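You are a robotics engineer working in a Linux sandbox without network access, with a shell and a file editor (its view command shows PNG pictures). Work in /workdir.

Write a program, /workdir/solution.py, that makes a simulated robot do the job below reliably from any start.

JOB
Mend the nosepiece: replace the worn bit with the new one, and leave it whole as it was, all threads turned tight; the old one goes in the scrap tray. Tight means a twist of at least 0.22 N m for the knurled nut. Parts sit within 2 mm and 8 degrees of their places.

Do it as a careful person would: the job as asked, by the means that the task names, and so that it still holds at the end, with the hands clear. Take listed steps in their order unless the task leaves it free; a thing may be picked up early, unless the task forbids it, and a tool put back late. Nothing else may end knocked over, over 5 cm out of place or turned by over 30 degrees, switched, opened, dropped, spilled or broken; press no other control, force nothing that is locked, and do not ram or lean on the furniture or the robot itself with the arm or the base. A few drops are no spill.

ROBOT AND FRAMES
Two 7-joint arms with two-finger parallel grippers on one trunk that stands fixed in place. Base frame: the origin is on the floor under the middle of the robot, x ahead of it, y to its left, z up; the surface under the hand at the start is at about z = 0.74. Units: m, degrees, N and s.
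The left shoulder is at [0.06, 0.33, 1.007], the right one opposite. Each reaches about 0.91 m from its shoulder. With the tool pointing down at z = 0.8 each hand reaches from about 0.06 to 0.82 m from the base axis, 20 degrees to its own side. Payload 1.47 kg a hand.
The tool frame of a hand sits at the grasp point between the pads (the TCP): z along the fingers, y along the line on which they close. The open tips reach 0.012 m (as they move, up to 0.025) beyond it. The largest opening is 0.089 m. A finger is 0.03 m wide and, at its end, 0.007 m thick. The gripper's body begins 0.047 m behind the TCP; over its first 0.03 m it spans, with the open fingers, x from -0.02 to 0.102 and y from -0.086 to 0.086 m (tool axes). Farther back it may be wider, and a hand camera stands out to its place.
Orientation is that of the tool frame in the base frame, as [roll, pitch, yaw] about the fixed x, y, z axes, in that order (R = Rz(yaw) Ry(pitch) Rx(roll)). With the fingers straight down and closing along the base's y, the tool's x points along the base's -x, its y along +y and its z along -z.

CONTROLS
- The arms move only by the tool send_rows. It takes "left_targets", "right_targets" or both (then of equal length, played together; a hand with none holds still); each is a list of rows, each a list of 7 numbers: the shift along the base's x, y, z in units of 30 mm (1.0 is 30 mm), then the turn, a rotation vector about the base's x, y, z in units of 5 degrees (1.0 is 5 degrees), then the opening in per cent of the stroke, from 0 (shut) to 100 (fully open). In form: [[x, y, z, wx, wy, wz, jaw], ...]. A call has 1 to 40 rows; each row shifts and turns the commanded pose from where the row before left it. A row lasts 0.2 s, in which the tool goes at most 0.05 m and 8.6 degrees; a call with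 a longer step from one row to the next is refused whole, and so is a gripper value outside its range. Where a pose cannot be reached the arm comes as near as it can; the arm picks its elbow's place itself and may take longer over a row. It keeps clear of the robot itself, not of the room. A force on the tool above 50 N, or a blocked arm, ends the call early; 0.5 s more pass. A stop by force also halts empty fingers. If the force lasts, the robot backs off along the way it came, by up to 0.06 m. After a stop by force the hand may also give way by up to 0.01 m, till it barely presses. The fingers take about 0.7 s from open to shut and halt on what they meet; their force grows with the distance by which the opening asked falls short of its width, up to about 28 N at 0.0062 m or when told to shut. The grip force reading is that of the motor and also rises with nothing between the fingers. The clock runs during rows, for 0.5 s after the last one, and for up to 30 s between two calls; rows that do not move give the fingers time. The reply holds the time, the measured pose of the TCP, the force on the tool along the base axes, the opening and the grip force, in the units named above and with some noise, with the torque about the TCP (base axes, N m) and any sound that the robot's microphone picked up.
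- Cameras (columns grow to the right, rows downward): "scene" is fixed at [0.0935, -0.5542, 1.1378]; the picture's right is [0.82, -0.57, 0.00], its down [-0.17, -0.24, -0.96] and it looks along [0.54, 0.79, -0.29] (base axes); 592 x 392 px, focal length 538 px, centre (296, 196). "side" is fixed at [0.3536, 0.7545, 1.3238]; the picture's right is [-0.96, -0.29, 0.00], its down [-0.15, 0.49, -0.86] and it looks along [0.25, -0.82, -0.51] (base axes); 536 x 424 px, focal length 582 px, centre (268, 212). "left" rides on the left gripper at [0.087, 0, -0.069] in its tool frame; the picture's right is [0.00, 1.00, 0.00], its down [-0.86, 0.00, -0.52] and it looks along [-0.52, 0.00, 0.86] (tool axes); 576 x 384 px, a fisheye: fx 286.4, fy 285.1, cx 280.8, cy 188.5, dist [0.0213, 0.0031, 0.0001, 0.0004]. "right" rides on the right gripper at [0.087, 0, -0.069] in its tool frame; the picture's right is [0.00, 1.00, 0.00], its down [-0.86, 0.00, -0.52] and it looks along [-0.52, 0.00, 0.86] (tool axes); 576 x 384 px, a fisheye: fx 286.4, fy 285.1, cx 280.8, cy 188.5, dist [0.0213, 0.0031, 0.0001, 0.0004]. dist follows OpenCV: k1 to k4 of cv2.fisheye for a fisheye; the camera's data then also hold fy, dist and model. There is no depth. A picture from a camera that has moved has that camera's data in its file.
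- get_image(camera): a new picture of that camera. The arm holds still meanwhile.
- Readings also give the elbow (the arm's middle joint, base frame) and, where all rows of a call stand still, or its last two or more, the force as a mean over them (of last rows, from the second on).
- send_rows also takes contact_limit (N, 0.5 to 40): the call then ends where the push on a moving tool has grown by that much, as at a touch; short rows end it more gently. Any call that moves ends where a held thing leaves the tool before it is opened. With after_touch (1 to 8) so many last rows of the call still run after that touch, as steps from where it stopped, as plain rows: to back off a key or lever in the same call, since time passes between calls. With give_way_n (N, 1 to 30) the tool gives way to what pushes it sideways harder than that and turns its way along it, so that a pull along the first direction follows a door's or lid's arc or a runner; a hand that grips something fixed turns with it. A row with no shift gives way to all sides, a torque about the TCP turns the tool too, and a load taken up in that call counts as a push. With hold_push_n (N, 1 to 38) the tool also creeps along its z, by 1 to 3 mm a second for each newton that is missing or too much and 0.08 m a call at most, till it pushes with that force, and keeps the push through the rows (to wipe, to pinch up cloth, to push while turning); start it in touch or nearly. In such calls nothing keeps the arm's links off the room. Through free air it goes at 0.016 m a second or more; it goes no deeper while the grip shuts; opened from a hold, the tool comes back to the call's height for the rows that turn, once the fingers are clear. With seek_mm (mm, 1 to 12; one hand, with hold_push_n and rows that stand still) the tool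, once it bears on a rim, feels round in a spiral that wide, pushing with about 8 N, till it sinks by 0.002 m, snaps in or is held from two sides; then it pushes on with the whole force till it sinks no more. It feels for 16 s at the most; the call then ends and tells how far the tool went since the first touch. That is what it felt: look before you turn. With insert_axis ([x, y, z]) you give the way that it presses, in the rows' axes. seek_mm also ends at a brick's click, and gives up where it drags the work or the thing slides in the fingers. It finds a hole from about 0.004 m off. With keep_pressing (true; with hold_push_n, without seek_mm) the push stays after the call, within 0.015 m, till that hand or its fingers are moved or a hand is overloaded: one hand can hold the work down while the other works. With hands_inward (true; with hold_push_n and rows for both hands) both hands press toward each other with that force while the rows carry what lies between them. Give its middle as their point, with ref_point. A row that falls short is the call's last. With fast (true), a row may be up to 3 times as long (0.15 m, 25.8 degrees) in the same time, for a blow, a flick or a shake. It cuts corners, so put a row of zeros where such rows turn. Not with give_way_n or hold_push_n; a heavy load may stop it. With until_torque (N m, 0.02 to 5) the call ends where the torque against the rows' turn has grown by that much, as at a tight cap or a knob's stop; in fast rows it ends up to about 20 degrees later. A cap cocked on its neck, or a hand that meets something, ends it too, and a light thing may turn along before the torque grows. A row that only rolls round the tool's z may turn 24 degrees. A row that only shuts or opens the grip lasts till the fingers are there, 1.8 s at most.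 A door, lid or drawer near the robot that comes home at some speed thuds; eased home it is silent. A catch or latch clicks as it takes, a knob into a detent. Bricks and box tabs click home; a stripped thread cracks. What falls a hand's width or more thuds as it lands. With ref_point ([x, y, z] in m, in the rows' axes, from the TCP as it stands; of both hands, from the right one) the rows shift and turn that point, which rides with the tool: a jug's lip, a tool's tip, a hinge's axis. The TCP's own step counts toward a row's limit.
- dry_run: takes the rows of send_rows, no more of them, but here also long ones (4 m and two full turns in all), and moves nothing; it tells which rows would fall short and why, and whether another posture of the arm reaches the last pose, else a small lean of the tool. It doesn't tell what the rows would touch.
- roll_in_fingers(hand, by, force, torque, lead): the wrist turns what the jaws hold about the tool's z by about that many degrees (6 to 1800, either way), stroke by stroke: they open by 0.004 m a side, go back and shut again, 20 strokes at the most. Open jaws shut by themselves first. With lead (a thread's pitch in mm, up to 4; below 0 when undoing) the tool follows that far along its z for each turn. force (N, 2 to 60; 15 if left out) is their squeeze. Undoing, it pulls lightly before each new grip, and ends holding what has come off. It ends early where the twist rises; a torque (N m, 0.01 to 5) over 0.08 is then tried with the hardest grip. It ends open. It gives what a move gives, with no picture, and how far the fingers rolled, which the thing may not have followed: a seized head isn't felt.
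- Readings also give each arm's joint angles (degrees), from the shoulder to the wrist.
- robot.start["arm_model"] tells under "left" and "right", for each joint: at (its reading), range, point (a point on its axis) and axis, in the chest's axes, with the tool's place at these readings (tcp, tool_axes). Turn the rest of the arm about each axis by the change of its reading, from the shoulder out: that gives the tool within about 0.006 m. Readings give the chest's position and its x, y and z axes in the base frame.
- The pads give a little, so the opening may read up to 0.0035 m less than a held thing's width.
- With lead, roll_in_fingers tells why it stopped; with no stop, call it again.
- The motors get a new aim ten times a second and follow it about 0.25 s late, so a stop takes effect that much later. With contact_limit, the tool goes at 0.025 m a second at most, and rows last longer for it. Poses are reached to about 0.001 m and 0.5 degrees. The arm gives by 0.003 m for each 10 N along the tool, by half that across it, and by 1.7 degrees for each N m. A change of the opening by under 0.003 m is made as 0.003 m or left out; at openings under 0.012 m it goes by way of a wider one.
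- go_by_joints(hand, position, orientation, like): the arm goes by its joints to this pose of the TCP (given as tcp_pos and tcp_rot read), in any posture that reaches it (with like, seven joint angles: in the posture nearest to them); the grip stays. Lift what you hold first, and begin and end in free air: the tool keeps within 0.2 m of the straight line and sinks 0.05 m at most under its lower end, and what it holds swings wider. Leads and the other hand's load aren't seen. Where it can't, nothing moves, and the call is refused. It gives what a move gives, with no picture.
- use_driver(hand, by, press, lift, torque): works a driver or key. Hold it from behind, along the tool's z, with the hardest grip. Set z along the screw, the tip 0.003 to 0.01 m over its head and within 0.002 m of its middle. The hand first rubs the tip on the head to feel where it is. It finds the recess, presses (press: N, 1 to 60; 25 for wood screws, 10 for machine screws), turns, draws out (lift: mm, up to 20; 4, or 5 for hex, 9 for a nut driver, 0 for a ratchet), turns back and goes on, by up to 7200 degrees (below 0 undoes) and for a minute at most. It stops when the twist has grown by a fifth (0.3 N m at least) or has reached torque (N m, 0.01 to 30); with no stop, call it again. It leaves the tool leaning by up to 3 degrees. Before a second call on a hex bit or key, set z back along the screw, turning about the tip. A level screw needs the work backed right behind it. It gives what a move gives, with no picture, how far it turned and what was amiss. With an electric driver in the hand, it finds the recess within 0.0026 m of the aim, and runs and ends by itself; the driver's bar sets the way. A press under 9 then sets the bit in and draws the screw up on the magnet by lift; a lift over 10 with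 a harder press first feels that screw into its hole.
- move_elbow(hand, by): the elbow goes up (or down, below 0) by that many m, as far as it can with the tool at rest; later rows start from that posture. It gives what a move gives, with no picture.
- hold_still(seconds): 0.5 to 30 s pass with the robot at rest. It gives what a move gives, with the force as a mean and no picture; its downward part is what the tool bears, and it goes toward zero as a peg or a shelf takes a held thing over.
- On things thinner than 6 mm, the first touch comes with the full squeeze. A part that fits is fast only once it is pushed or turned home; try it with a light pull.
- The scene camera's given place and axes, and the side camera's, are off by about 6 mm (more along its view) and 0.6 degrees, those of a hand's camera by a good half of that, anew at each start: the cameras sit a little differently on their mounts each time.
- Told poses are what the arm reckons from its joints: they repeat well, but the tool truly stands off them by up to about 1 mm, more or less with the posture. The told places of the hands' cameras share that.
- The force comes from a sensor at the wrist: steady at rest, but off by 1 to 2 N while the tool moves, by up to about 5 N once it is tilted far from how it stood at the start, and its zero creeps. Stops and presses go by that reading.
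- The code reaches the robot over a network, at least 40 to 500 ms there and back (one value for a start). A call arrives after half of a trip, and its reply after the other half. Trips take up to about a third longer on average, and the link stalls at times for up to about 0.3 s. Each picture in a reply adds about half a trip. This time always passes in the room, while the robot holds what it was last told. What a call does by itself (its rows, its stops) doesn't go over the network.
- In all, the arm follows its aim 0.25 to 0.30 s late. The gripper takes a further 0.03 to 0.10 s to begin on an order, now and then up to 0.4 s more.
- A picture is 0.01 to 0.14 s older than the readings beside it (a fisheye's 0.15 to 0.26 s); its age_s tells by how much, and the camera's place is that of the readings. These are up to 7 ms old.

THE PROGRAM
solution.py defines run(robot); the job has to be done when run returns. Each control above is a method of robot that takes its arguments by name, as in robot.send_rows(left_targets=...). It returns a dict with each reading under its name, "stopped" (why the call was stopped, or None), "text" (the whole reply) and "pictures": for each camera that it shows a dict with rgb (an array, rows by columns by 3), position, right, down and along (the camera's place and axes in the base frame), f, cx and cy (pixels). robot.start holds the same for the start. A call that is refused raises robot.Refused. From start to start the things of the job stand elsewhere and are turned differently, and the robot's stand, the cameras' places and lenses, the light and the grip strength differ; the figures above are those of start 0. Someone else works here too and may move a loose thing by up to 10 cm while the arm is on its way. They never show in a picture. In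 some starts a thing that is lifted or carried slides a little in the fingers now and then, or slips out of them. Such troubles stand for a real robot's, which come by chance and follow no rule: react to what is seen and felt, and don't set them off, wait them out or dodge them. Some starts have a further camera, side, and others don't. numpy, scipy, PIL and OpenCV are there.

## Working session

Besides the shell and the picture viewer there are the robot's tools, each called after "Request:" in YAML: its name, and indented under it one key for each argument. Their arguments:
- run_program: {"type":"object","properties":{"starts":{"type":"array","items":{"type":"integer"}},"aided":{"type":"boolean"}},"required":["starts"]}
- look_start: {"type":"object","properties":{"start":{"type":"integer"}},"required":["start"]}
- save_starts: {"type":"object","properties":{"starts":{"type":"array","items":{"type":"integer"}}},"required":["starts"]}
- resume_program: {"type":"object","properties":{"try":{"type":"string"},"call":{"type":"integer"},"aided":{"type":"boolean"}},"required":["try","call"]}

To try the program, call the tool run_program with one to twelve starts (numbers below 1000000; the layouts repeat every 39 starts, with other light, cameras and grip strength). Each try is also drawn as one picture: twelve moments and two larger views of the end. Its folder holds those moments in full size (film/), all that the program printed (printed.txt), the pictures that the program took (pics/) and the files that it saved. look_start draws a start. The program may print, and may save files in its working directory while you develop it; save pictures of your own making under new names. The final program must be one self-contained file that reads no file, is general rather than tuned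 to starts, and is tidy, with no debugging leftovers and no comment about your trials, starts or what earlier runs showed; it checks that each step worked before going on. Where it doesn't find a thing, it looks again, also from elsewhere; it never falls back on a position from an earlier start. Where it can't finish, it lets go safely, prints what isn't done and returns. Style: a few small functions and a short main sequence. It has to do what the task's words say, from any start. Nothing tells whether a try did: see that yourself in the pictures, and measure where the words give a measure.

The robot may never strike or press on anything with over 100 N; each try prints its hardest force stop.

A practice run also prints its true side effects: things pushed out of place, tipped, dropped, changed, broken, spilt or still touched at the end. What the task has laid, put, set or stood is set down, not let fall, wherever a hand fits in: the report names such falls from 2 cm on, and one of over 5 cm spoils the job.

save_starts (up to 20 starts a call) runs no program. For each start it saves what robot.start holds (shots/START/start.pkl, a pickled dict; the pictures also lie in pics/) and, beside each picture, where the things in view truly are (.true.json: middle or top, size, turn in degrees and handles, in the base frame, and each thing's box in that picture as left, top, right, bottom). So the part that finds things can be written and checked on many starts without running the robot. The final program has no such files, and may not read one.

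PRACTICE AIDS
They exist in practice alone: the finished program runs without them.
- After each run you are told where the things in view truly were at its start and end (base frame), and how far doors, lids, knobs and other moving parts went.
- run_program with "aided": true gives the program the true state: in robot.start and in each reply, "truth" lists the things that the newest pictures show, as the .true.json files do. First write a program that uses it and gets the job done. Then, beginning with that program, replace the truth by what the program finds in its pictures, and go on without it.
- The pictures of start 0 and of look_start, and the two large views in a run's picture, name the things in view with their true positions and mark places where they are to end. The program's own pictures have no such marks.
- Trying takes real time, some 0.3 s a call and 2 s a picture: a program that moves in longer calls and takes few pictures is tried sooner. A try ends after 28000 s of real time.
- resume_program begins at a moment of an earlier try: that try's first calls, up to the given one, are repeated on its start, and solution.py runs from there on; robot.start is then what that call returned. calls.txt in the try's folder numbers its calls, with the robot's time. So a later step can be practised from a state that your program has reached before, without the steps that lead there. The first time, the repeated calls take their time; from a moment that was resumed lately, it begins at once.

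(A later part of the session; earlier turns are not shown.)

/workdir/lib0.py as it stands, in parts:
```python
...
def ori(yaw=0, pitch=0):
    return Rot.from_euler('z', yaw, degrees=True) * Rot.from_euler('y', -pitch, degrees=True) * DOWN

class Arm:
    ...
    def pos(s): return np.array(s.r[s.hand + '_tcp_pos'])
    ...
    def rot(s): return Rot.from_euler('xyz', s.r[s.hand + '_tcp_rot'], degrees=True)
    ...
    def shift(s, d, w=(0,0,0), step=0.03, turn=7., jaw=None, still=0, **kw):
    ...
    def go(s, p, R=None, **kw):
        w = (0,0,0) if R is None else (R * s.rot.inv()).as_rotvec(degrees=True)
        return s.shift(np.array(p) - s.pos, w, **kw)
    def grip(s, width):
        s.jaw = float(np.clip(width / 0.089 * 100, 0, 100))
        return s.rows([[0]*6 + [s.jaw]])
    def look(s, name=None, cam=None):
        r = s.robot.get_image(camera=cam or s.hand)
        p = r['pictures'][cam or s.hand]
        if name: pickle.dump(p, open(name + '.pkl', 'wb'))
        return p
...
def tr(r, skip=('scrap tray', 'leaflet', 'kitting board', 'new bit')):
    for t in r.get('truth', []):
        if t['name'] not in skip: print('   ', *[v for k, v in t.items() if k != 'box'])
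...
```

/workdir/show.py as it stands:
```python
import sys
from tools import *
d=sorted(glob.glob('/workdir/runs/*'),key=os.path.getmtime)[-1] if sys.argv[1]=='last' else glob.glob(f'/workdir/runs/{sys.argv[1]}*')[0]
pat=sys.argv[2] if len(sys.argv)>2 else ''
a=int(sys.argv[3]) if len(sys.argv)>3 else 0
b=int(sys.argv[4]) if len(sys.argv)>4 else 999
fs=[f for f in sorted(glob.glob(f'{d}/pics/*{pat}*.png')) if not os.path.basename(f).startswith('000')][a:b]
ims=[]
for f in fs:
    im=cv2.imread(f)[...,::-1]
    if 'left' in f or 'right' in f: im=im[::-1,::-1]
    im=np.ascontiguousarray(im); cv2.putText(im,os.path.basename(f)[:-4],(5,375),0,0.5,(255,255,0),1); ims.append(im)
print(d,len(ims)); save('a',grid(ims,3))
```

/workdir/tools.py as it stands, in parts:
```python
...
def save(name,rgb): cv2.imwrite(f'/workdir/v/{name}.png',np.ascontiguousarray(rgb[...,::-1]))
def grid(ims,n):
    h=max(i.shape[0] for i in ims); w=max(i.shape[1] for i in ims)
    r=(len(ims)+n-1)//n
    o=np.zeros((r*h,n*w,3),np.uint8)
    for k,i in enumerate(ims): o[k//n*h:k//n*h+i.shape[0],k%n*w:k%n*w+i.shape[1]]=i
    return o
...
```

Request:
resume_program:
  try: "006_start0"
  call: 65
  aided: true

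```text
start 0: the program ran to its end; ended at 227 s after 6 calls; force stops 0; side effects: nose guide is still touched; picture: runs/008_start0/film.png
truly, at the start (base frame, m): new bit middle [0.672, -0.038, 0.789], turned -97.0 degrees; guide tube middle [0.633, 0.105, 0.835], turned -90.0 degrees; knurled nut middle [0.633, 0.105, 0.814], turned -90.0 degrees; jaw head middle [0.641, 0.105, 0.872], turned -90.0 degrees; scrap tray top [0.543, -0.095, 0.744], turned -90.0 degrees; scrap tray middle [0.543, -0.095, 0.754], turned -90.0 degrees
truly, at the end (base frame, m): new bit middle [0.672, -0.038, 0.789], turned -97.0 degrees; guide tube middle [0.633, 0.105, 0.835], turned -90.0 degrees; knurled nut middle [0.633, 0.105, 0.818], turned 39.0 degrees; jaw head middle [0.602, 0.245, 0.769], turned -90.0 degrees; worn bit middle [0.633, 0.105, 0.837], turned -90.0 degrees; scrap tray top [0.543, -0.095, 0.744], turned -90.0 degrees; scrap tray middle [0.543, -0.095, 0.754], turned -90.0 degrees; kitting board middle [0.669, -0.063, 0.749], turned -97.0 degrees; leaflet middle [0.841, 0.182, 0.873], turned -85.0 degrees; kitting board middle [0.633, 0.295, 0.748], turned -90.0 degrees
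rows t 224.0 [0.6324, 0.1052, 0.8512] [179.8, -0.1, -156.0] F [-0.1, -0.3, -1.1] T [0.04, -0.01, -0.01] op 0.0356 26.0 stop None J [153.6, -71.8, -95.8, 83.2, -71.2, 86.8, -100.7] []
    guide tube [0.633, 0.105, 0.835] [0.025, 0.025, 0.054] -90.0 0 [0.808, 0.862]
    knurled nut [0.633, 0.105, 0.832] [0.036, 0.036, 0.018] 33.0 0 [0.822, 0.841]
rows t 225.1 [0.6324, 0.1052, 0.856] [179.8, -0.1, -156.0] F [-0.2, -0.1, -0.6] T [0.01, -0.03, -0.02] op 0.0356 26.6 stop None J [153.6, -71.4, -95.6, 83.0, -70.8, 87.2, -100.8] []
    guide tube [0.633, 0.105, 0.835] [0.025, 0.025, 0.054] -90.0 0 [0.808, 0.862]
    knurled nut [0.633, 0.105, 0.836] [0.036, 0.036, 0.018] 33.0 0 [0.827, 0.845]
rows t 226.4 [0.6323, 0.1051, 0.861] [179.9, 0.0, -156.0] F [-0.1, -0.1, -0.3] T [0.02, -0.01, -0.01] op 0.0356 0.1 stop None J [153.7, -71.0, -95.3, 82.8, -70.5, 87.6, -100.9] []
    guide tube [0.633, 0.105, 0.835] [0.025, 0.025, 0.054] -90.0 0 [0.808, 0.862]
    knurled nut [0.633, 0.105, 0.818] [0.036, 0.036, 0.018] 39.0 0 [0.809, 0.827]
rows t 226.9 [0.6323, 0.1051, 0.8611] [179.8, 0.0, -156.0] F [0.1, 0.1, -0.2] T [0.0, -0.01, -0.02] op 0.0187 26.8 stop stopped in row 1 (left hand): the held thing left the tool; the commanded pose is now the measured one J [153.7, -71.0, -95.3, 82.8, -70.5, 87.6, -100.9] []
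    guide tube [0.633, 0.105, 0.835] [0.025, 0.025, 0.054] -90.0 0 [0.808, 0.862]
    knurled nut [0.633, 0.105, 0.818] [0.036, 0.036, 0.018] 39.0 0 [0.809, 0.827]
time_s: 226.9
left_tcp_pos: [0.6323, 0.1051, 0.8611]
left_tcp_rot: [179.8, 0.0, -156.0]
left_ft_force: [0.1, 0.1, -0.2]
left_torque: [0.0, -0.01, -0.02]
left_opening: 0.0187
left_gripper_force: 26.8
left_joint angles: [153.7, -71.0, -95.3, 82.8, -70.5, 87.6, -100.9]
left_elbow: [0.333, 0.407, 1.098]
right_tcp_pos: [0.5675, -0.0847, 0.9109]
right_tcp_rot: [179.1, 7.0, -117.1]
right_ft_force: [0.5, -0.4, -0.1]
right_torque: [0.07, 0.07, 0.02]
right_opening: 0.0889
right_gripper_force: 0.0
right_joint angles: [148.8, -94.2, -66.2, 99.6, -90.0, 107.2, -175.5]
right_elbow: [0.3361, -0.4412, 1.006]
left joints allow a turn about the tool's z of: [70.0, -290.0]
chest position: [-0.0, -0.0001, 1.007]
chest axes: [[1.0, 0.0, 0.0], [0.0, 1.0, 0.0], [0.0, 0.0, 1.0]]
stopped in row 1 (left hand): the held thing left the tool; the commanded pose is now the measured one
```

```bash
cd /workdir; d=$(ls -dt runs/* | head -1); cut -c1-150 $d/printed.txt | grep -v "worn bit" | head -70; python3 show.py last; tail -1 $d/calls.txt
```

```text
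rows t 224.0 [0.6324, 0.1052, 0.8512] [179.8, -0.1, -156.0] F [-0.1, -0.3, -1.1] T [0.04, -0.01, -0.01] op 0.0356 26.0 stop None J [153.6, -71.8, -95.
    guide tube [0.633, 0.105, 0.835] [0.025, 0.025, 0.054] -90.0 0 [0.808, 0.862]
    knurled nut [0.633, 0.105, 0.832] [0.036, 0.036, 0.018] 33.0 0 [0.822, 0.841]
rows t 225.1 [0.6324, 0.1052, 0.856] [179.8, -0.1, -156.0] F [-0.2, -0.1, -0.6] T [0.01, -0.03, -0.02] op 0.0356 26.6 stop None J [153.6, -71.4, -95.6
    guide tube [0.633, 0.105, 0.835] [0.025, 0.025, 0.054] -90.0 0 [0.808, 0.862]
    knurled nut [0.633, 0.105, 0.836] [0.036, 0.036, 0.018] 33.0 0 [0.827, 0.845]
rows t 226.4 [0.6323, 0.1051, 0.861] [179.9, 0.0, -156.0] F [-0.1, -0.1, -0.3] T [0.02, -0.01, -0.01] op 0.0356 0.1 stop None J [153.7, -71.0, -95.3, 
    guide tube [0.633, 0.105, 0.835] [0.025, 0.025, 0.054] -90.0 0 [0.808, 0.862]
    knurled nut [0.633, 0.105, 0.818] [0.036, 0.036, 0.018] 39.0 0 [0.809, 0.827]
rows t 226.9 [0.6323, 0.1051, 0.8611] [179.8, 0.0, -156.0] F [0.1, 0.1, -0.2] T [0.0, -0.01, -0.02] op 0.0187 26.8 stop stopped in row 1 (left hand): 
    guide tube [0.633, 0.105, 0.835] [0.025, 0.025, 0.054] -90.0 0 [0.808, 0.862]
    knurled nut [0.633, 0.105, 0.818] [0.036, 0.036, 0.018] 39.0 0 [0.809, 0.827]
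time_s: 226.9
left_tcp_pos: [0.6323, 0.1051, 0.8611]
left_tcp_rot: [179.8, 0.0, -156.0]
left_ft_force: [0.1, 0.1, -0.2]
left_torque: [0.0, -0.01, -0.02]
left_opening: 0.0187
left_gripper_force: 26.8
left_joint angles: [153.7, -71.0, -95.3, 82.8, -70.5, 87.6, -100.9]
left_elbow: [0.333, 0.407, 1.098]
right_tcp_pos: [0.5675, -0.0847, 0.9109]
right_tcp_rot: [179.1, 7.0, -117.1]
right_ft_force: [0.5, -0.4, -0.1]
right_torque: [0.07, 0.07, 0.02]
right_opening: 0.0889
right_gripper_force: 0.0
right_joint angles: [148.8, -94.2, -66.2, 99.6, -90.0, 107.2, -175.5]
right_elbow: [0.3361, -0.4412, 1.006]
left joints allow a turn about the tool's z of: [70.0, -290.0]
chest position: [-0.0, -0.0001, 1.007]
chest axes: [[1.0, 0.0, 0.0], [0.0, 1.0, 0.0], [0.0, 0.0, 1.0]]
stopped in row 1 (left hand): the held thing left the tool; the commanded pose is now the measured one
/workdir/runs/008_start0 2
71 227.2 s get_image
```

```bash
cd /workdir; cat lib0.py > solution.py; cat >> solution.py <<'E'
SK=('scrap tray', 'leaflet', 'kitting board', 'new bit','jaw head','seals carton','couplings carton')
def run(robot):
    L = Arm(robot, 'left'); Rr = Arm(robot, 'right'); L.jaw = 0
    X, Y = 0.633, 0.105
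    L.grip(0.052); L.go([X, Y, 0.86], ori(0,0)); L.go([X, Y, 0.836]); L.grip(0)
    L.go([X, Y, 0.93], step=0.005); L.look()
    if L.r['stopped']: return
    L.go([0.595, 0.335, 0.93], ori(0,0))
    if L.r['stopped']: return
    L.go([0.595, 0.335, 0.79])
    L.shift([0,0,-0.03], contact_limit=3, step=0.003); L.look(); tr(L.r, SK)
    L.grip(0.05); L.shift([0,0,0.16]); 
    L.go([X, Y, 0.93], ori(0,0), jaw=40); L.look()
    L.go([X, Y, 0.855], contact_limit=6); L.look(); Rr.look()
    L.grip(0)
    for i in range(14):
        L.shift([0,0,0.005], step=0.0025); 
        if i%3==2: tr(robot.get_image(camera='right'), SK)
        if L.r['stopped']: print(L.r['text']); L.look(); Rr.look(); return
    L.go([X,Y,0.95], step=0.01); L.look(); tr(robot.get_image(camera='right'), SK)
E
```

```text
(no output)
```

Request:
resume_program:
  try: "008_start0"
  call: 69
  aided: true

```text
start 0: the program ran to its end; ended at 273 s after 39 calls; force stops 0; side effects: nose guide is still touched; picture: runs/009_start0/film.png
truly, at the start (base frame, m): new bit middle [0.672, -0.038, 0.789], turned -97.0 degrees; guide tube middle [0.633, 0.105, 0.835], turned -90.0 degrees; knurled nut middle [0.633, 0.105, 0.814], turned -90.0 degrees; jaw head middle [0.641, 0.105, 0.872], turned -90.0 degrees; scrap tray top [0.543, -0.095, 0.744], turned -90.0 degrees; scrap tray middle [0.543, -0.095, 0.754], turned -90.0 degrees
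truly, at the end (base frame, m): new bit middle [0.672, -0.038, 0.789], turned -97.0 degrees; return spring middle [0.634, 0.107, 0.898], turned -87.0 degrees; guide tube middle [0.634, 0.104, 0.93], turned -89.0 degrees; knurled nut middle [0.595, 0.334, 0.757], turned 43.0 degrees; jaw head middle [0.602, 0.245, 0.769], turned -90.0 degrees; worn bit middle [0.633, 0.105, 0.837], turned -90.0 degrees; scrap tray top [0.543, -0.095, 0.744], turned -90.0 degrees; scrap tray middle [0.543, -0.095, 0.754], turned -90.0 degrees; kitting board middle [0.669, -0.063, 0.749], turned -97.0 degrees; leaflet middle [0.841, 0.182, 0.873], turned -85.0 degrees; kitting board middle [0.633, 0.295, 0.748], turned -90.0 degrees
 None J [154.1, -69.7, -92.8, 80.7, -69.3, 90.5, -125.6] []
rows t 264.1 [0.6327, 0.1046, 0.8949] [-179.8, -0.1, 179.9] F [-0.5, 0.1, -0.7] T [-0.01, -0.07, -0.01] op 0.0187 27.6 stop None J [154.2, -69.4, -92.6, 80.4, -69.0, 90.9, -125.8] []
rows t 265.1 [0.6331, 0.1048, 0.9] [-179.8, -0.1, 179.9] F [-0.2, -0.1, -0.9] T [0.02, -0.02, 0.0] op 0.0187 27.8 stop None J [154.4, -69.0, -92.3, 79.9, -68.7, 91.4, -126.0] []
    return spring [0.634, 0.105, 0.85] [0.012, 0.012, 0.022] -90.0 1 [0.839, 0.861]
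    guide tube [0.634, 0.104, 0.88] [0.025, 0.025, 0.054] -89.0 1 [0.853, 0.907]
    knurled nut [0.595, 0.334, 0.757] [0.036, 0.036, 0.018] 43.0 0 [0.748, 0.766]
    worn bit [0.633, 0.105, 0.837] [0.011, 0.011, 0.082] -90.0 0 [0.796, 0.878]
rows t 266.4 [0.6324, 0.1036, 0.9051] [-179.8, -0.1, 179.9] F [-0.5, -0.1, -0.9] T [0.01, -0.06, -0.01] op 0.0187 27.9 stop None J [154.6, -68.6, -92.1, 79.5, -68.4, 91.8, -126.0] []
rows t 267.4 [0.6327, 0.1041, 0.9103] [-179.8, -0.1, 179.9] F [-0.3, -0.2, -0.9] T [0.02, -0.04, -0.01] op 0.0187 28.1 stop None J [154.7, -68.2, -91.8, 79.1, -68.1, 92.3, -126.2] []
rows t 268.5 [0.6325, 0.1043, 0.9148] [-179.8, -0.1, 179.9] F [-0.2, 0.0, -0.9] T [0.0, -0.03, -0.01] op 0.0187 27.5 stop None J [154.8, -67.9, -91.6, 78.7, -67.8, 92.7, -126.4] []
    return spring [0.633, 0.105, 0.864] [0.012, 0.012, 0.022] -90.0 9 [0.852, 0.876]
    guide tube [0.634, 0.104, 0.895] [0.025, 0.025, 0.054] -89.0 1 [0.868, 0.922]
    knurled nut [0.595, 0.334, 0.757] [0.036, 0.036, 0.018] 43.0 0 [0.748, 0.766]
    worn bit [0.633, 0.105, 0.837] [0.011, 0.011, 0.082] -90.0 0 [0.796, 0.878]
rows t 270.0 [0.6327, 0.1045, 0.9201] [-179.8, -0.1, 179.9] F [-0.1, 0.0, -0.9] T [0.0, -0.02, -0.02] op 0.0187 28.2 stop None J [155.0, -67.5, -91.4, 78.2, -67.5, 93.1, -126.6] []
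rows t 271.1 [0.6328, 0.1045, 0.9251] [-179.8, -0.1, 179.9] F [-0.3, -0.1, -1.0] T [0.02, -0.05, -0.02] op 0.0187 28.0 stop None J [155.1, -67.1, -91.2, 77.7, -67.2, 93.6, -126.7] []
rows t 272.5 [0.6323, 0.1045, 0.9503] [-179.8, -0.1, 179.9] F [-0.4, -0.1, -0.9] T [0.02, -0.06, -0.02] op 0.0187 28.2 stop None J [156.2, -65.2, -90.2, 75.0, -65.7, 96.0, -127.7] []
    return spring [0.634, 0.107, 0.898] [0.012, 0.012, 0.022] -88.0 19 [0.886, 0.911]
    guide tube [0.634, 0.104, 0.93] [0.025, 0.025, 0.054] -89.0 1 [0.903, 0.958]
    knurled nut [0.595, 0.334, 0.757] [0.036, 0.036, 0.018] 43.0 0 [0.748, 0.766]
    worn bit [0.633, 0.105, 0.837] [0.011, 0.011, 0.082] -90.0 0 [0.796, 0.878]
```

```bash
cd /workdir; d=$(ls -dt runs/* | head -1); cut -c1-130 $d/printed.txt | grep -v "worn bit" | head -30; python3 show.py last; tail -1 $d/calls.txt
```

```text
rows t 228.1 [0.6324, 0.105, 0.8609] [179.8, 0.0, -156.0] F [0.1, -0.1, -0.3] T [0.01, 0.01, -0.01] op 0.0519 0.0 stop None J [153
rows t 229.6 [0.6326, 0.1052, 0.86] [179.9, 0.0, -179.8] F [-0.2, 0.1, -0.1] T [-0.01, -0.04, -0.01] op 0.0519 0.1 stop None J [15
rows t 230.5 [0.6331, 0.104, 0.8364] [179.9, 0.0, -179.8] F [-0.1, 0.0, 0.0] T [0.01, -0.01, -0.01] op 0.0519 0.1 stop None J [153
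rows t 231.8 [0.633, 0.1052, 0.8364] [179.7, 0.0, -179.8] F [-1.0, 2.6, 0.5] T [0.05, -0.03, -0.02] op 0.0356 28.0 stop None J [15
rows t 236.4 [0.6332, 0.105, 0.9291] [179.8, 0.0, -179.8] F [-0.1, 0.0, -0.6] T [0.01, -0.03, -0.01] op 0.0356 28.7 stop None J [1
rows t 239.0 [0.5949, 0.3354, 0.9301] [-179.9, 0.1, 179.7] F [-0.2, 0.0, -0.7] T [0.01, -0.04, -0.01] op 0.0348 28.2 stop None J [
rows t 240.8 [0.5949, 0.3346, 0.79] [-179.9, 0.1, 179.6] F [-0.1, 0.1, -0.8] T [-0.02, -0.02, -0.01] op 0.0348 27.7 stop None J [1
rows t 242.9 [0.5951, 0.3349, 0.7748] [-179.9, 0.1, 179.6] F [0.0, -0.2, 0.0] T [0.03, 0.0, -0.01] op 0.0348 27.7 stop stopped in 
    guide tube [0.633, 0.104, 0.835] [0.025, 0.025, 0.054] -89.0 0 [0.808, 0.862]
    knurled nut [0.595, 0.334, 0.757] [0.036, 0.036, 0.018] 43.0 0 [0.748, 0.766]
rows t 244.1 [0.5951, 0.3349, 0.7748] [-179.9, 0.1, 179.6] F [-0.3, -0.3, -0.3] T [0.05, -0.04, -0.01] op 0.0504 0.0 stop None J [
rows t 246.0 [0.5953, 0.335, 0.9354] [-179.9, 0.1, 179.7] F [-0.1, -0.1, -0.4] T [0.02, -0.02, -0.01] op 0.0504 0.0 stop None J [1
rows t 249.1 [0.6331, 0.105, 0.9297] [-179.8, -0.1, 179.9] F [-0.1, 0.0, 0.0] T [-0.01, -0.02, -0.01] op 0.0352 0.1 stop None J [1
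rows t 253.7 [0.6325, 0.1044, 0.8546] [-179.8, -0.1, 179.9] F [-0.1, 0.2, -0.3] T [-0.03, -0.02, -0.01] op 0.0352 0.1 stop None J 
rows t 255.1 [0.6326, 0.1047, 0.8549] [-179.8, -0.1, -180.0] F [-0.2, 0.5, 0.4] T [0.01, -0.04, -0.01] op 0.0187 28.1 stop None J 
rows t 256.2 [0.6326, 0.1043, 0.8601] [-179.8, -0.1, 179.9] F [-0.3, 0.2, -0.7] T [0.0, -0.03, -0.01] op 0.0187 27.4 stop None J [
rows t 257.3 [0.6332, 0.1039, 0.8647] [-179.8, -0.1, 179.9] F [-0.1, -0.1, -0.9] T [0.02, 0.0, -0.01] op 0.0187 28.4 stop None J [
rows t 258.4 [0.633, 0.1042, 0.8702] [-179.8, -0.1, 179.9] F [-0.2, 0.1, -1.0] T [-0.02, -0.03, -0.01] op 0.0187 28.2 stop None J 
    return spring [0.634, 0.105, 0.82] [0.012, 0.012, 0.022] -90.0 0 [0.809, 0.831]
    guide tube [0.634, 0.104, 0.85] [0.025, 0.025, 0.054] -89.0 1 [0.823, 0.878]
    knurled nut [0.595, 0.334, 0.757] [0.036, 0.036, 0.018] 43.0 0 [0.748, 0.766]
rows t 259.6 [0.6328, 0.1041, 0.8748] [-179.8, -0.1, 179.9] F [-0.2, -0.2, -0.8] T [0.02, -0.03, -0.02] op 0.0187 27.8 stop None J
rows t 260.7 [0.6331, 0.1042, 0.8796] [-179.8, -0.1, 179.9] F [-0.2, 0.0, -0.7] T [0.01, -0.03, -0.01] op 0.0187 27.5 stop None J 
rows t 261.8 [0.6329, 0.1043, 0.8849] [-179.8, -0.1, 179.9] F [0.0, -0.1, -1.3] T [0.0, 0.0, -0.01] op 0.0187 27.9 stop None J [15
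    return spring [0.634, 0.105, 0.835] [0.012, 0.012, 0.022] -90.0 0 [0.823, 0.846]
    guide tube [0.634, 0.104, 0.865] [0.025, 0.025, 0.054] -89.0 1 [0.838, 0.892]
    knurled nut [0.595, 0.334, 0.757] [0.036, 0.036, 0.018] 43.0 0 [0.748, 0.766]
rows t 263.0 [0.6329, 0.1045, 0.8898] [-179.8, -0.1, 179.9] F [-0.3, 0.0, -0.7] T [0.0, -0.05, -0.01] op 0.0187 27.4 stop None J [
rows t 264.1 [0.6327, 0.1046, 0.8949] [-179.8, -0.1, 179.9] F [-0.5, 0.1, -0.7] T [-0.01, -0.07, -0.01] op 0.0187 27.6 stop None J
rows t 265.1 [0.6331, 0.1048, 0.9] [-179.8, -0.1, 179.9] F [-0.2, -0.1, -0.9] T [0.02, -0.02, 0.0] op 0.0187 27.8 stop None J [154
/workdir/runs/009_start0 11
108 272.8 s get_image
```

View /workdir/v/a.png

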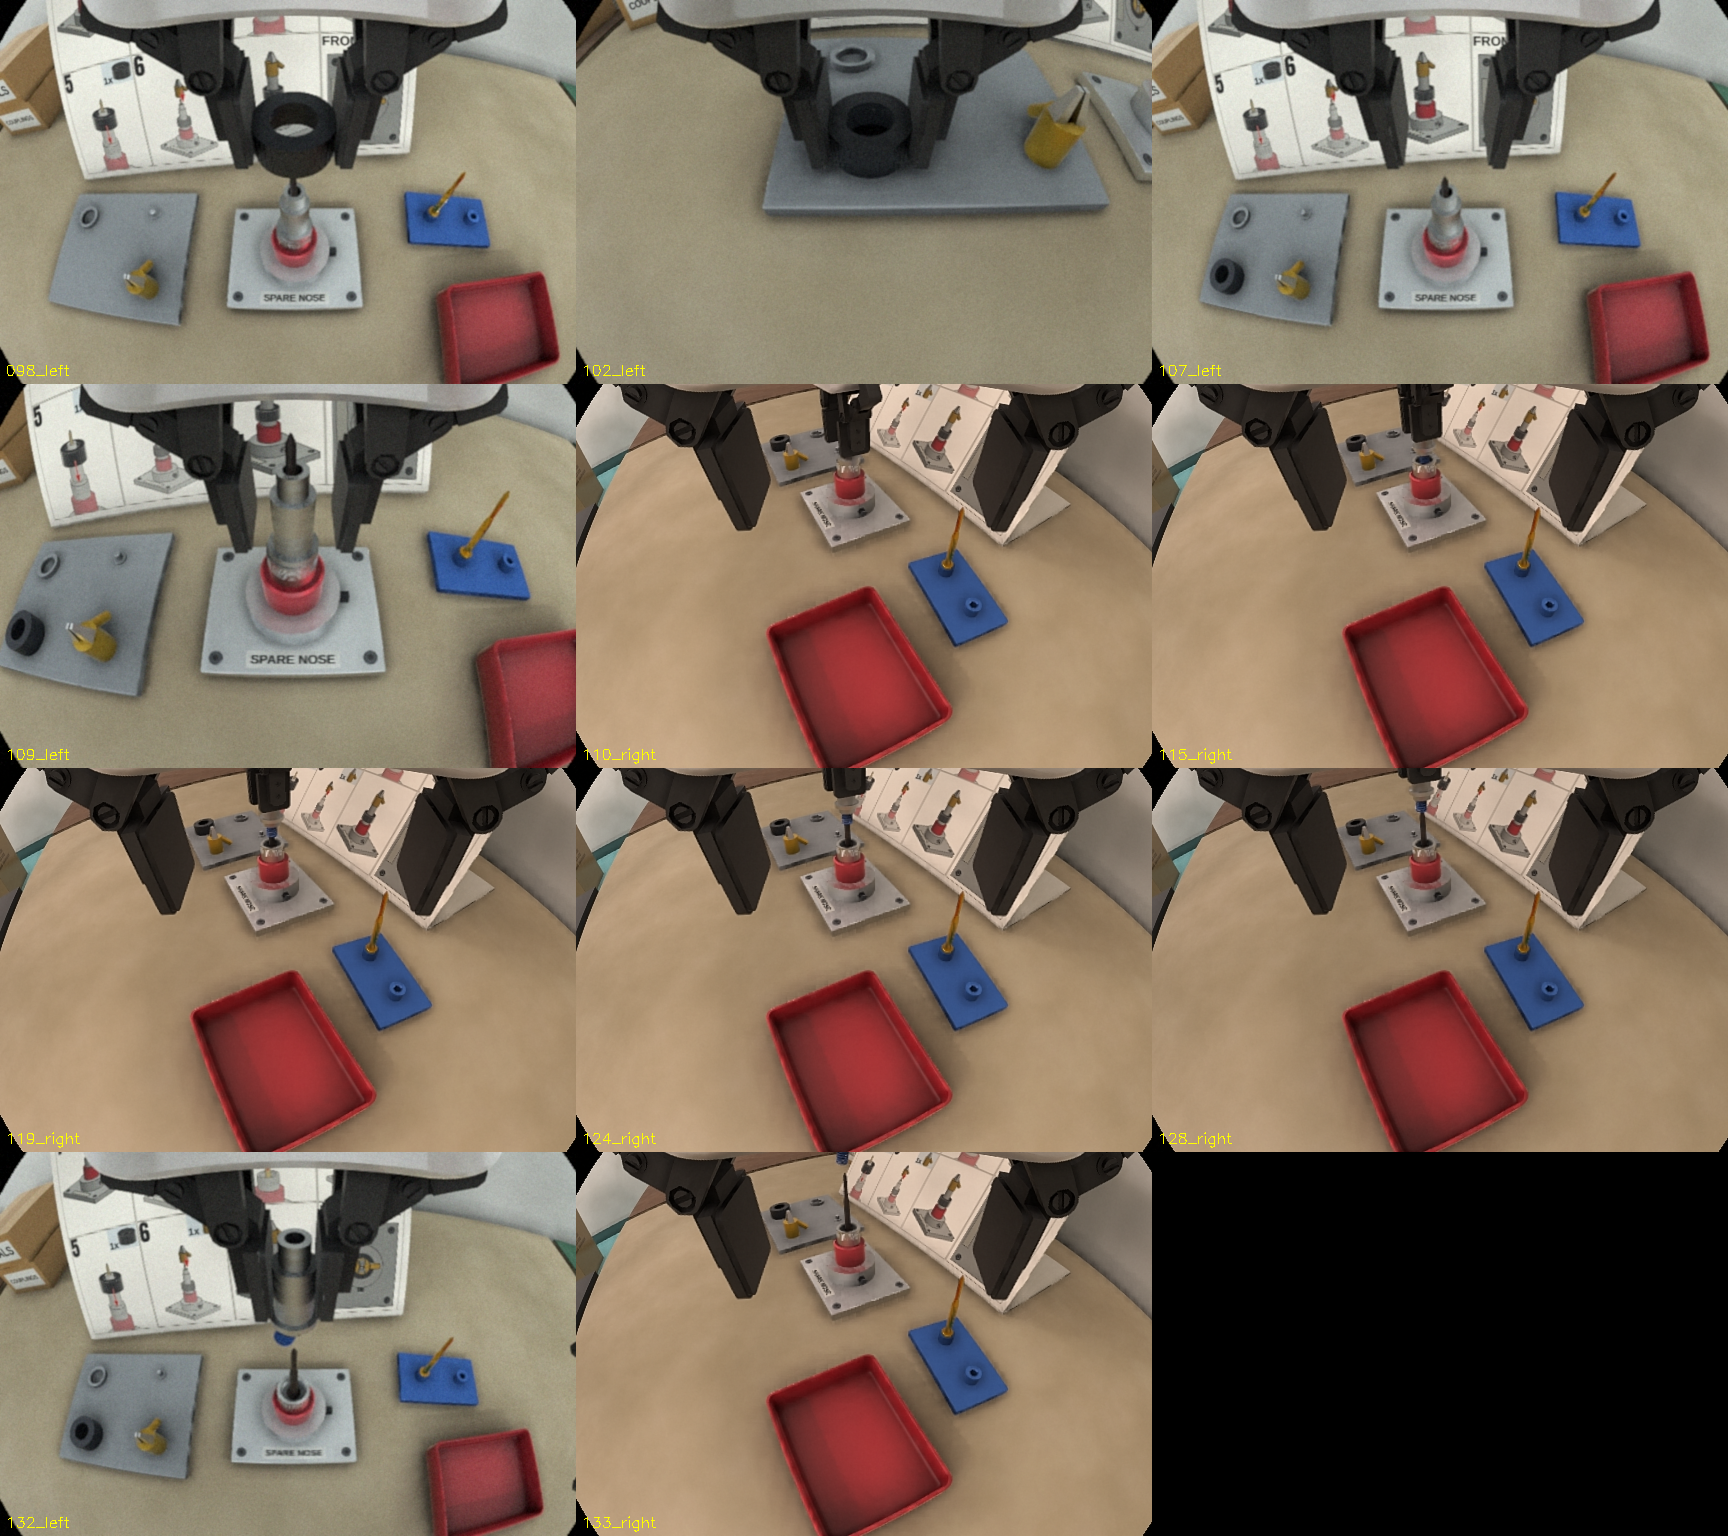

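```bash
cd /workdir; python3 -c "
from tools import *
R=lambda n:cv2.imread(f'runs/009_start0/pics/{n}.png')[::-1,::-1,::-1]
U=lambda a,k=6:cv2.resize(np.ascontiguousarray(a),None,fx=k,fy=k,interpolation=cv2.INTER_CUBIC)
save('a',grid([U(R('115_right')[0:130,245:305],7),U(R('119_right')[0:130,245:305],7),U(R('124_right')[0:130,245:305],7),U(R('132_left')[70:280,250:340],4.4)],4))
"; cat runs/009_start0/calls.txt | tail -30 | tr '\n' ';'; ls runs/009_start0/film
```

```text
79 243.0 s get_image;80 244.1 s send_rows;81 246.0 s send_rows;82 249.1 s send_rows;83 249.2 s get_image;84 253.7 s send_rows;85 253.8 s get_image;86 254.0 s get_image;87 255.1 s send_rows;88 256.2 s send_rows;89 257.3 s send_rows;90 258.4 s send_rows;91 258.5 s get_image;92 259.6 s send_rows;93 260.7 s send_rows;94 261.8 s send_rows;95 261.9 s get_image;96 263.0 s send_rows;97 264.1 s send_rows;98 265.1 s send_rows;99 265.2 s get_image;100 266.4 s send_rows;101 267.4 s send_rows;102 268.5 s send_rows;103 268.7 s get_image;104 270.0 s send_rows;105 271.1 s send_rows;106 272.5 s send_rows;107 272.6 s get_image;108 272.8 s get_image;00_222s.png
01_222s.png
02_236s.png
03_236s.png
04_236s.png
05_249s.png
06_249s.png
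07_263s.png
08_263s.png
09_263s.png
10_273s.png
11_273s.png
```

View /workdir/v/a.png

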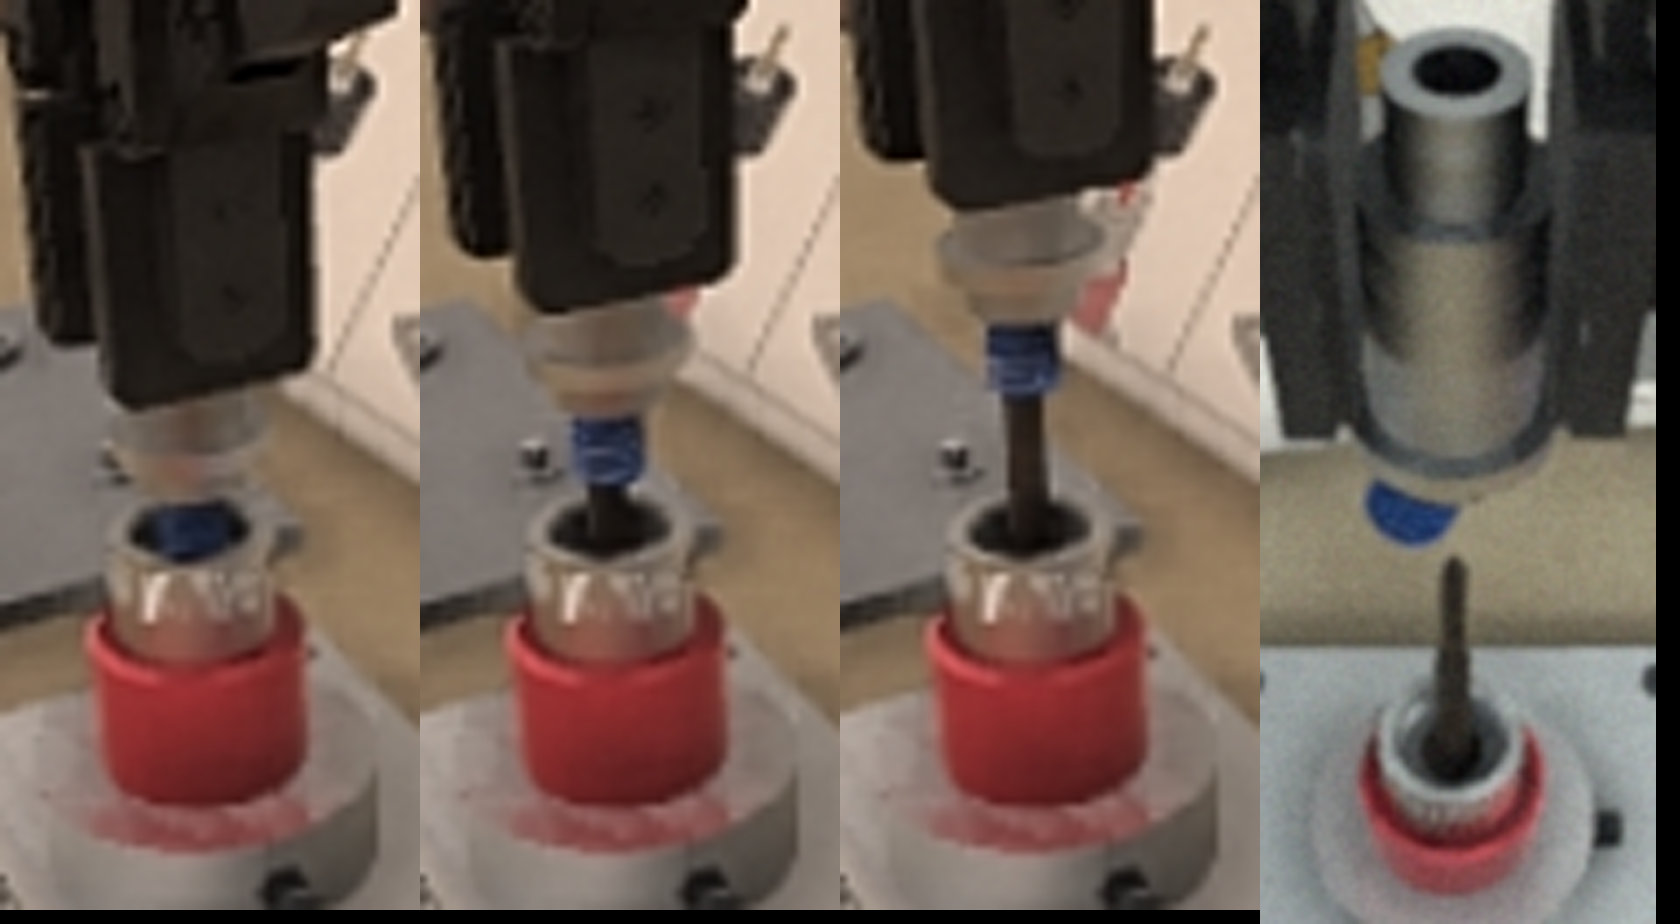

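View /workdir/runs/009_start0/film.png

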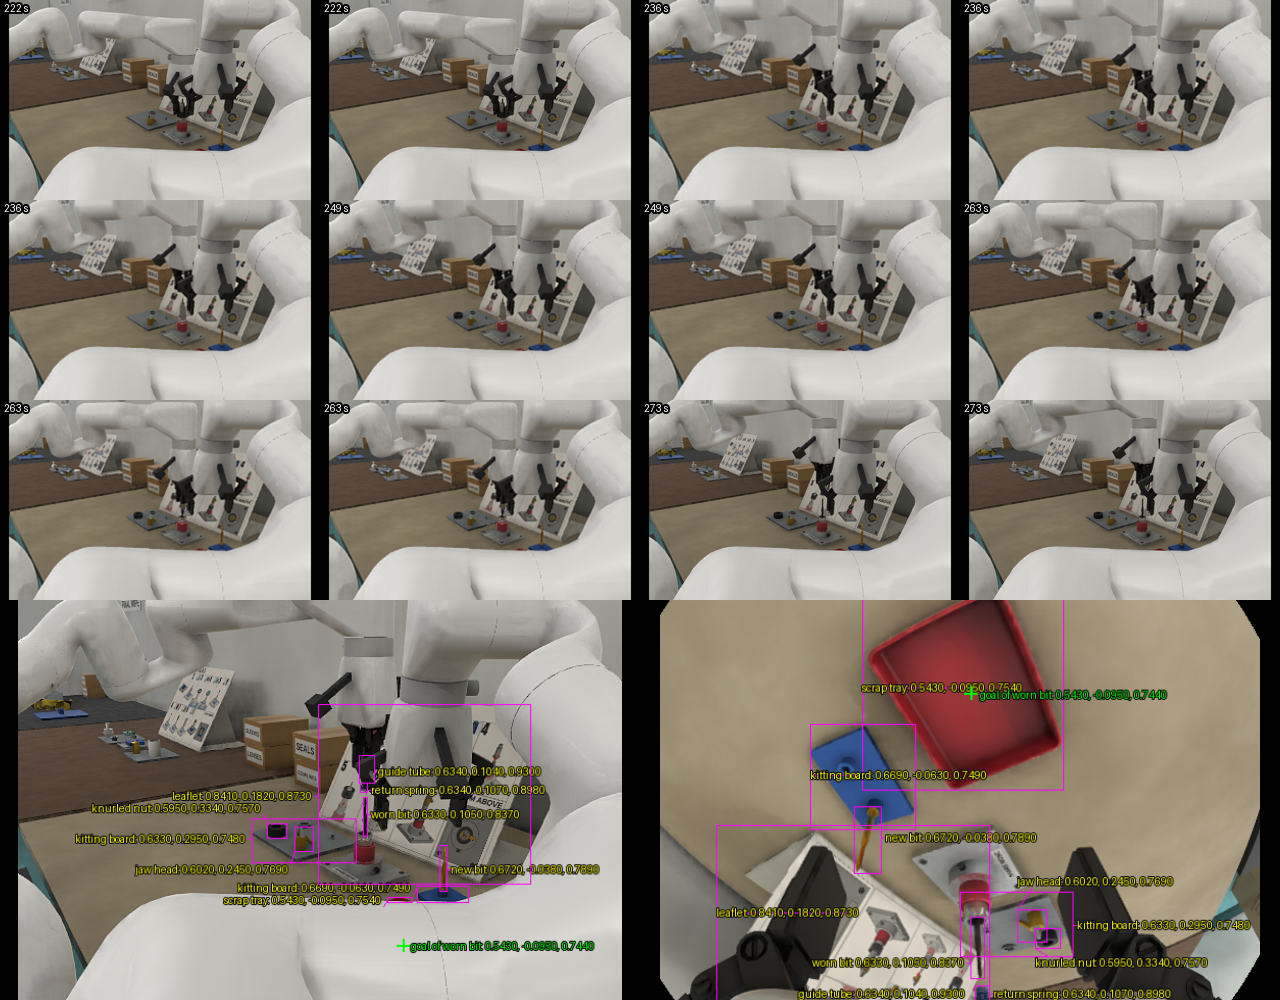

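```bash
cd /workdir; cat >> lib0.py <<'E'
def get(r, name):
    for t in r.get('truth', []):
        if t['name'] == name and 'centre' in t: return (t['centre'], t['tilt'], t['yaw'])
E
cat lib0.py > solution.py; cat >> solution.py <<'E'
def run(robot):
    L = Arm(robot, 'left'); Rr = Arm(robot, 'right'); L.jaw = 0
    L.log = lambda *a: None
    X, Y = 0.633, 0.105
    L.grip(0)
    robot.get_image(camera='right')
    for dx, dy in [(0,0),(-0.0005,0.0005),(-0.001,0.001),(0,0.001),(-0.001,0),(0.0005,0.0005)]:
        print('offset', dx, dy)
        for z in (0.860,0.866,0.870,0.874,0.880,0.89,0.87,0.8555):
            L.go([X+dx,Y+dy,z], step=0.002)
            r = robot.get_image(camera='right') if z in (0.870,0.89) else L.r
            print(L.pos, L.r['left_ft_force'], get(r,'return spring'), get(r,'guide tube'), L.r['stopped'])
E
```

```text
(no output)
```

Request:
resume_program:
  try: "009_start0"
  call: 84
  aided: true

```text
start 0: the program ran to its end; ended at 336 s after 68 calls; force stops 0; side effects: nose guide is still touched; picture: runs/010_start0/film.png
truly, at the start (base frame, m): new bit middle [0.672, -0.038, 0.789], turned -97.0 degrees; guide tube middle [0.633, 0.105, 0.835], turned -90.0 degrees; knurled nut middle [0.633, 0.105, 0.814], turned -90.0 degrees; jaw head middle [0.641, 0.105, 0.872], turned -90.0 degrees; scrap tray top [0.543, -0.095, 0.744], turned -90.0 degrees; scrap tray middle [0.543, -0.095, 0.754], turned -90.0 degrees
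truly, at the end (base frame, m): new bit middle [0.672, -0.038, 0.789], turned -97.0 degrees; guide tube middle [0.634, 0.104, 0.84], turned -89.0 degrees; knurled nut middle [0.595, 0.334, 0.757], turned 39.0 degrees; jaw head middle [0.602, 0.245, 0.769], turned -90.0 degrees; worn bit middle [0.633, 0.105, 0.837], turned -89.0 degrees; scrap tray top [0.543, -0.095, 0.744], turned -90.0 degrees; scrap tray middle [0.543, -0.095, 0.754], turned -90.0 degrees; kitting board middle [0.669, -0.063, 0.749], turned -97.0 degrees; leaflet middle [0.841, 0.182, 0.873], turned -85.0 degrees; kitting board middle [0.633, 0.295, 0.748], turned -90.0 degrees
.633, 0.105, 0.85], 0, -89.0) None
[0.6329 0.1059 0.8557] [-0.3, -0.3, -0.8] None ([0.633, 0.105, 0.836], 0, -89.0) None
offset 0 0.001
[0.6327 0.106  0.8599] [-0.1, -0.3, -0.6] None ([0.633, 0.105, 0.84], 0, -89.0) None
[0.6326 0.106  0.8656] [-0.2, -0.2, -0.9] None ([0.633, 0.105, 0.845], 0, -89.0) None
[0.6329 0.1057 0.8704] [-0.1, -0.2, -0.9] None ([0.633, 0.105, 0.85], 0, -89.0) None
[0.6335 0.1069 0.8742] [-0.3, -0.1, -0.9] None ([0.634, 0.106, 0.854], 0, -89.0) None
[0.6325 0.1056 0.8796] [-0.1, 0.0, -0.8] None ([0.633, 0.105, 0.86], 0, -89.0) None
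[0.6338 0.1057 0.8895] [-0.1, -0.4, -0.7] None ([0.634, 0.105, 0.869], 0, -89.0) None
[0.6323 0.1058 0.8708] [-0.2, -0.2, -0.8] None ([0.633, 0.105, 0.851], 0, -89.0) None
[0.6329 0.1059 0.8555] [-0.2, -0.3, -0.7] None ([0.633, 0.105, 0.835], 0, -89.0) None
offset -0.001 0
[0.6321 0.1047 0.86  ] [-0.1, -0.1, -0.9] None ([0.633, 0.104, 0.84], 0, -89.0) None
[0.6325 0.1059 0.8663] [-0.2, -0.1, -0.9] None ([0.633, 0.105, 0.846], 0, -89.0) None
[0.6319 0.1047 0.8705] [0.1, -0.2, -0.8] None ([0.632, 0.104, 0.85], 0, -89.0) None
[0.6318 0.1049 0.8738] [-0.1, -0.3, -0.9] None ([0.632, 0.104, 0.854], 0, -89.0) None
[0.6317 0.1051 0.8797] [-0.2, -0.4, -1.1] None ([0.632, 0.104, 0.859], 0, -89.0) None
[0.632  0.1054 0.8899] [-0.1, -0.3, -0.8] None ([0.632, 0.105, 0.87], 0, -89.0) None
[0.6319 0.105  0.8694] [-0.2, -0.4, -0.7] ([0.633, 0.105, 0.82], 0, -86.0) ([0.632, 0.104, 0.849], 0, -89.0) None
[0.632  0.1051 0.8556] [0.1, -0.2, -0.5] ([0.633, 0.105, 0.82], 0, -86.0) ([0.632, 0.104, 0.835], 0, -89.0) None
offset 0.0005 0.0005
[0.6332 0.1052 0.8599] [-0.2, -0.2, -0.8] ([0.633, 0.105, 0.82], 0, -86.0) ([0.634, 0.105, 0.84], 0, -89.0) None
[0.6338 0.106  0.8658] [-0.4, -0.2, -1.1] ([0.634, 0.105, 0.82], 0, -86.0) ([0.634, 0.105, 0.846], 0, -89.0) None
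[0.6333 0.1053 0.8701] [-0.2, -0.2, -0.6] ([0.633, 0.105, 0.82], 0, -86.0) ([0.634, 0.105, 0.85], 0, -89.0) None
[0.634  0.1049 0.8741] [-0.3, -0.1, -0.7] ([0.634, 0.105, 0.82], 1, -86.0) ([0.634, 0.105, 0.854], 0, -89.0) None
[0.6326 0.106  0.8804] [-0.1, -0.1, -0.8] ([0.633, 0.105, 0.82], 0, -86.0) ([0.633, 0.105, 0.86], 0, -89.0) None
[0.6338 0.1052 0.8899] [-0.2, -0.1, -0.7] ([0.633, 0.105, 0.82], 0, -86.0) ([0.634, 0.105, 0.87], 0, -89.0) None
[0.6339 0.1052 0.8702] [-0.4, -0.4, -0.6] ([0.634, 0.105, 0.82], 0, -86.0) ([0.635, 0.105, 0.85], 0, -89.0) None
[0.6335 0.1051 0.8604] [-3.4, 2.2, 7.5] ([0.634, 0.105, 0.82], 0, -87.0) ([0.634, 0.104, 0.84], 0, -89.0) None
```

```bash
cd /workdir; d=$(ls -dt runs/* | head -1); cut -c1-150 $d/printed.txt | head -36
```

```text
offset 0 0
[0.6326 0.1047 0.86  ] [-0.1, 0.2, -0.7] None ([0.633, 0.104, 0.84], 0, -89.0) None
[0.6332 0.1055 0.8658] [-0.1, 0.4, -0.7] None ([0.634, 0.105, 0.846], 0, -89.0) None
[0.6327 0.1047 0.87  ] [-0.1, -0.2, -1.0] ([0.633, 0.105, 0.82], 0, -90.0) ([0.633, 0.104, 0.85], 0, -89.0) None
[0.6328 0.1048 0.8735] [0.0, 0.0, -1.0] ([0.633, 0.105, 0.82], 0, -90.0) ([0.633, 0.104, 0.853], 0, -89.0) None
[0.633  0.1052 0.8801] [-0.1, 0.0, -1.0] ([0.633, 0.105, 0.82], 0, -90.0) ([0.633, 0.105, 0.86], 0, -89.0) None
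[0.6327 0.105  0.8902] [-0.3, -0.1, -0.8] ([0.633, 0.105, 0.82], 0, -90.0) ([0.633, 0.105, 0.87], 0, -89.0) None
[0.6332 0.1054 0.8697] [-0.4, -0.2, -0.7] ([0.633, 0.105, 0.82], 0, -90.0) ([0.634, 0.105, 0.85], 0, -89.0) None
[0.6329 0.1051 0.8562] [-0.6, 0.1, -0.7] ([0.633, 0.105, 0.82], 0, -90.0) ([0.634, 0.104, 0.836], 0, -89.0) None
offset -0.0005 0.0005
[0.6329 0.105  0.8598] [-0.3, 0.0, -0.8] ([0.633, 0.105, 0.82], 0, -90.0) ([0.633, 0.104, 0.839], 0, -89.0) None
[0.6322 0.1058 0.8657] [-0.1, 0.0, -1.0] ([0.633, 0.105, 0.82], 0, -90.0) ([0.633, 0.105, 0.846], 0, -89.0) None
[0.633  0.1052 0.8704] [-0.3, -0.1, -1.1] ([0.633, 0.105, 0.82], 0, -90.0) ([0.633, 0.105, 0.85], 0, -89.0) None
[0.6323 0.1058 0.8733] [0.2, -0.1, -0.9] ([0.633, 0.105, 0.82], 0, -90.0) ([0.633, 0.105, 0.853], 0, -89.0) None
[0.6327 0.1052 0.8807] [-0.4, 0.0, -0.8] ([0.633, 0.105, 0.82], 0, -90.0) ([0.633, 0.105, 0.86], 0, -89.0) None
[0.6328 0.1052 0.8901] [-0.2, 0.2, -0.8] ([0.633, 0.105, 0.82], 0, -90.0) ([0.633, 0.105, 0.87], 0, -89.0) None
[0.633  0.1055 0.8701] [-0.2, -0.2, -0.9] ([0.633, 0.105, 0.82], 0, -90.0) ([0.633, 0.105, 0.85], 0, -89.0) None
[0.6318 0.1054 0.8556] [-0.3, 0.1, -0.6] ([0.633, 0.105, 0.82], 0, -90.0) ([0.632, 0.105, 0.835], 0, -89.0) None
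offset -0.001 0.001
[0.6328 0.1063 0.8607] [-0.1, -0.2, -0.9] ([0.633, 0.105, 0.82], 0, -90.0) ([0.633, 0.106, 0.841], 0, -89.0) None
[0.6312 0.1063 0.8653] [0.0, -0.1, -0.8] ([0.632, 0.105, 0.825], 0, -90.0) ([0.632, 0.106, 0.845], 0, -89.0) None
[0.6321 0.1056 0.8705] [-0.1, -0.2, -1.2] None ([0.632, 0.105, 0.85], 0, -89.0) None
[0.6319 0.1059 0.8738] [-0.1, -0.2, -1.0] None ([0.632, 0.105, 0.854], 0, -89.0) None
[0.6315 0.1059 0.8796] [-0.4, -0.1, -1.0] None ([0.632, 0.105, 0.859], 0, -89.0) None
[0.6324 0.1057 0.8896] [-0.1, 0.0, -0.9] None ([0.633, 0.105, 0.87], 0, -89.0) None
[0.6324 0.1059 0.8696] [0.0, -0.2, -0.9] None ([0.633, 0.105, 0.85], 0, -89.0) None
[0.6329 0.1059 0.8557] [-0.3, -0.3, -0.8] None ([0.633, 0.105, 0.836], 0, -89.0) None
offset 0 0.001
[0.6327 0.106  0.8599] [-0.1, -0.3, -0.6] None ([0.633, 0.105, 0.84], 0, -89.0) None
[0.6326 0.106  0.8656] [-0.2, -0.2, -0.9] None ([0.633, 0.105, 0.845], 0, -89.0) None
[0.6329 0.1057 0.8704] [-0.1, -0.2, -0.9] None ([0.633, 0.105, 0.85], 0, -89.0) None
[0.6335 0.1069 0.8742] [-0.3, -0.1, -0.9] None ([0.634, 0.106, 0.854], 0, -89.0) None
[0.6325 0.1056 0.8796] [-0.1, 0.0, -0.8] None ([0.633, 0.105, 0.86], 0, -89.0) None
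[0.6338 0.1057 0.8895] [-0.1, -0.4, -0.7] None ([0.634, 0.105, 0.869], 0, -89.0) None
[0.6323 0.1058 0.8708] [-0.2, -0.2, -0.8] None ([0.633, 0.105, 0.851], 0, -89.0) None
[0.6329 0.1059 0.8555] [-0.2, -0.3, -0.7] None ([0.633, 0.105, 0.835], 0, -89.0) None
```

```bash
cd /workdir; cat lib0.py > solution.py; cat >> solution.py <<'E'
import time
def run(robot):
    L = Arm(robot, 'left'); Rr = Arm(robot, 'right')
    L.log = lambda *a: None
    Rr.go([0.30, -0.45, 1.10])
    cmd = L.pos.copy()
    def to(p, step=0.03, still=0):
        nonlocal cmd
        L.shift(np.array(p) - cmd, step=step, still=still); cmd = np.array(p, float)
        print('  err', np.round((L.pos - cmd) * 1000, 1), L.r['left_tcp_rot'], L.r['time_s'], step, still)
    P = np.array([0.60, 0.12, 0.96])
    to(P)
    for i in range(3): to(P)
    rng = np.random.default_rng(0)
    for step, still in ((0.03,0),(0.03,4),(0.004,0),(0.004,4),(0.001,0)):
        for dz in (0.02, 0, -0.01):
            to(P + [0,0,dz], step, still)
    print('small')
    for d in (0.0002,0.0004,0.0006,0.0008,0.001,0.0008,0.0006,0.0004):
        to(P + [d,d,-0.01])
    t=time.time()
    print(robot.dry_run(left_targets=[[0,-8,0,0,0,0,100]]))
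    print(robot.dry_run(left_targets=[[0,-1,0,0,0,0,100]]*8))
    print(time.time()-t)
    def test(p, R):
        w = (R * L.rot.inv()).as_rotvec(degrees=True)
        r = robot.dry_run(left_targets=[[*map(float,(np.array(p)-cmd)/0.03), *map(float,w/5), 100]])
        return r['text'][:260]
    for p in ([0.633,0.005,0.96],[0.633,0.005,0.84],[0.683,0.105,0.96],[0.683,0.055,0.96],[0.671,-0.155,0.82],[0.757,0.037,0.82],[0.543,-0.195,0.78]):
        az = np.degrees(np.arctan2(p[1]-0.33, p[0]-0.06))
        for yaw, lean in ((0,0),(az,20),(az,35),(0,35)):
            print(p, round(yaw), lean, test(p, ori(yaw, lean)))
E
```

```text
(no output)
```

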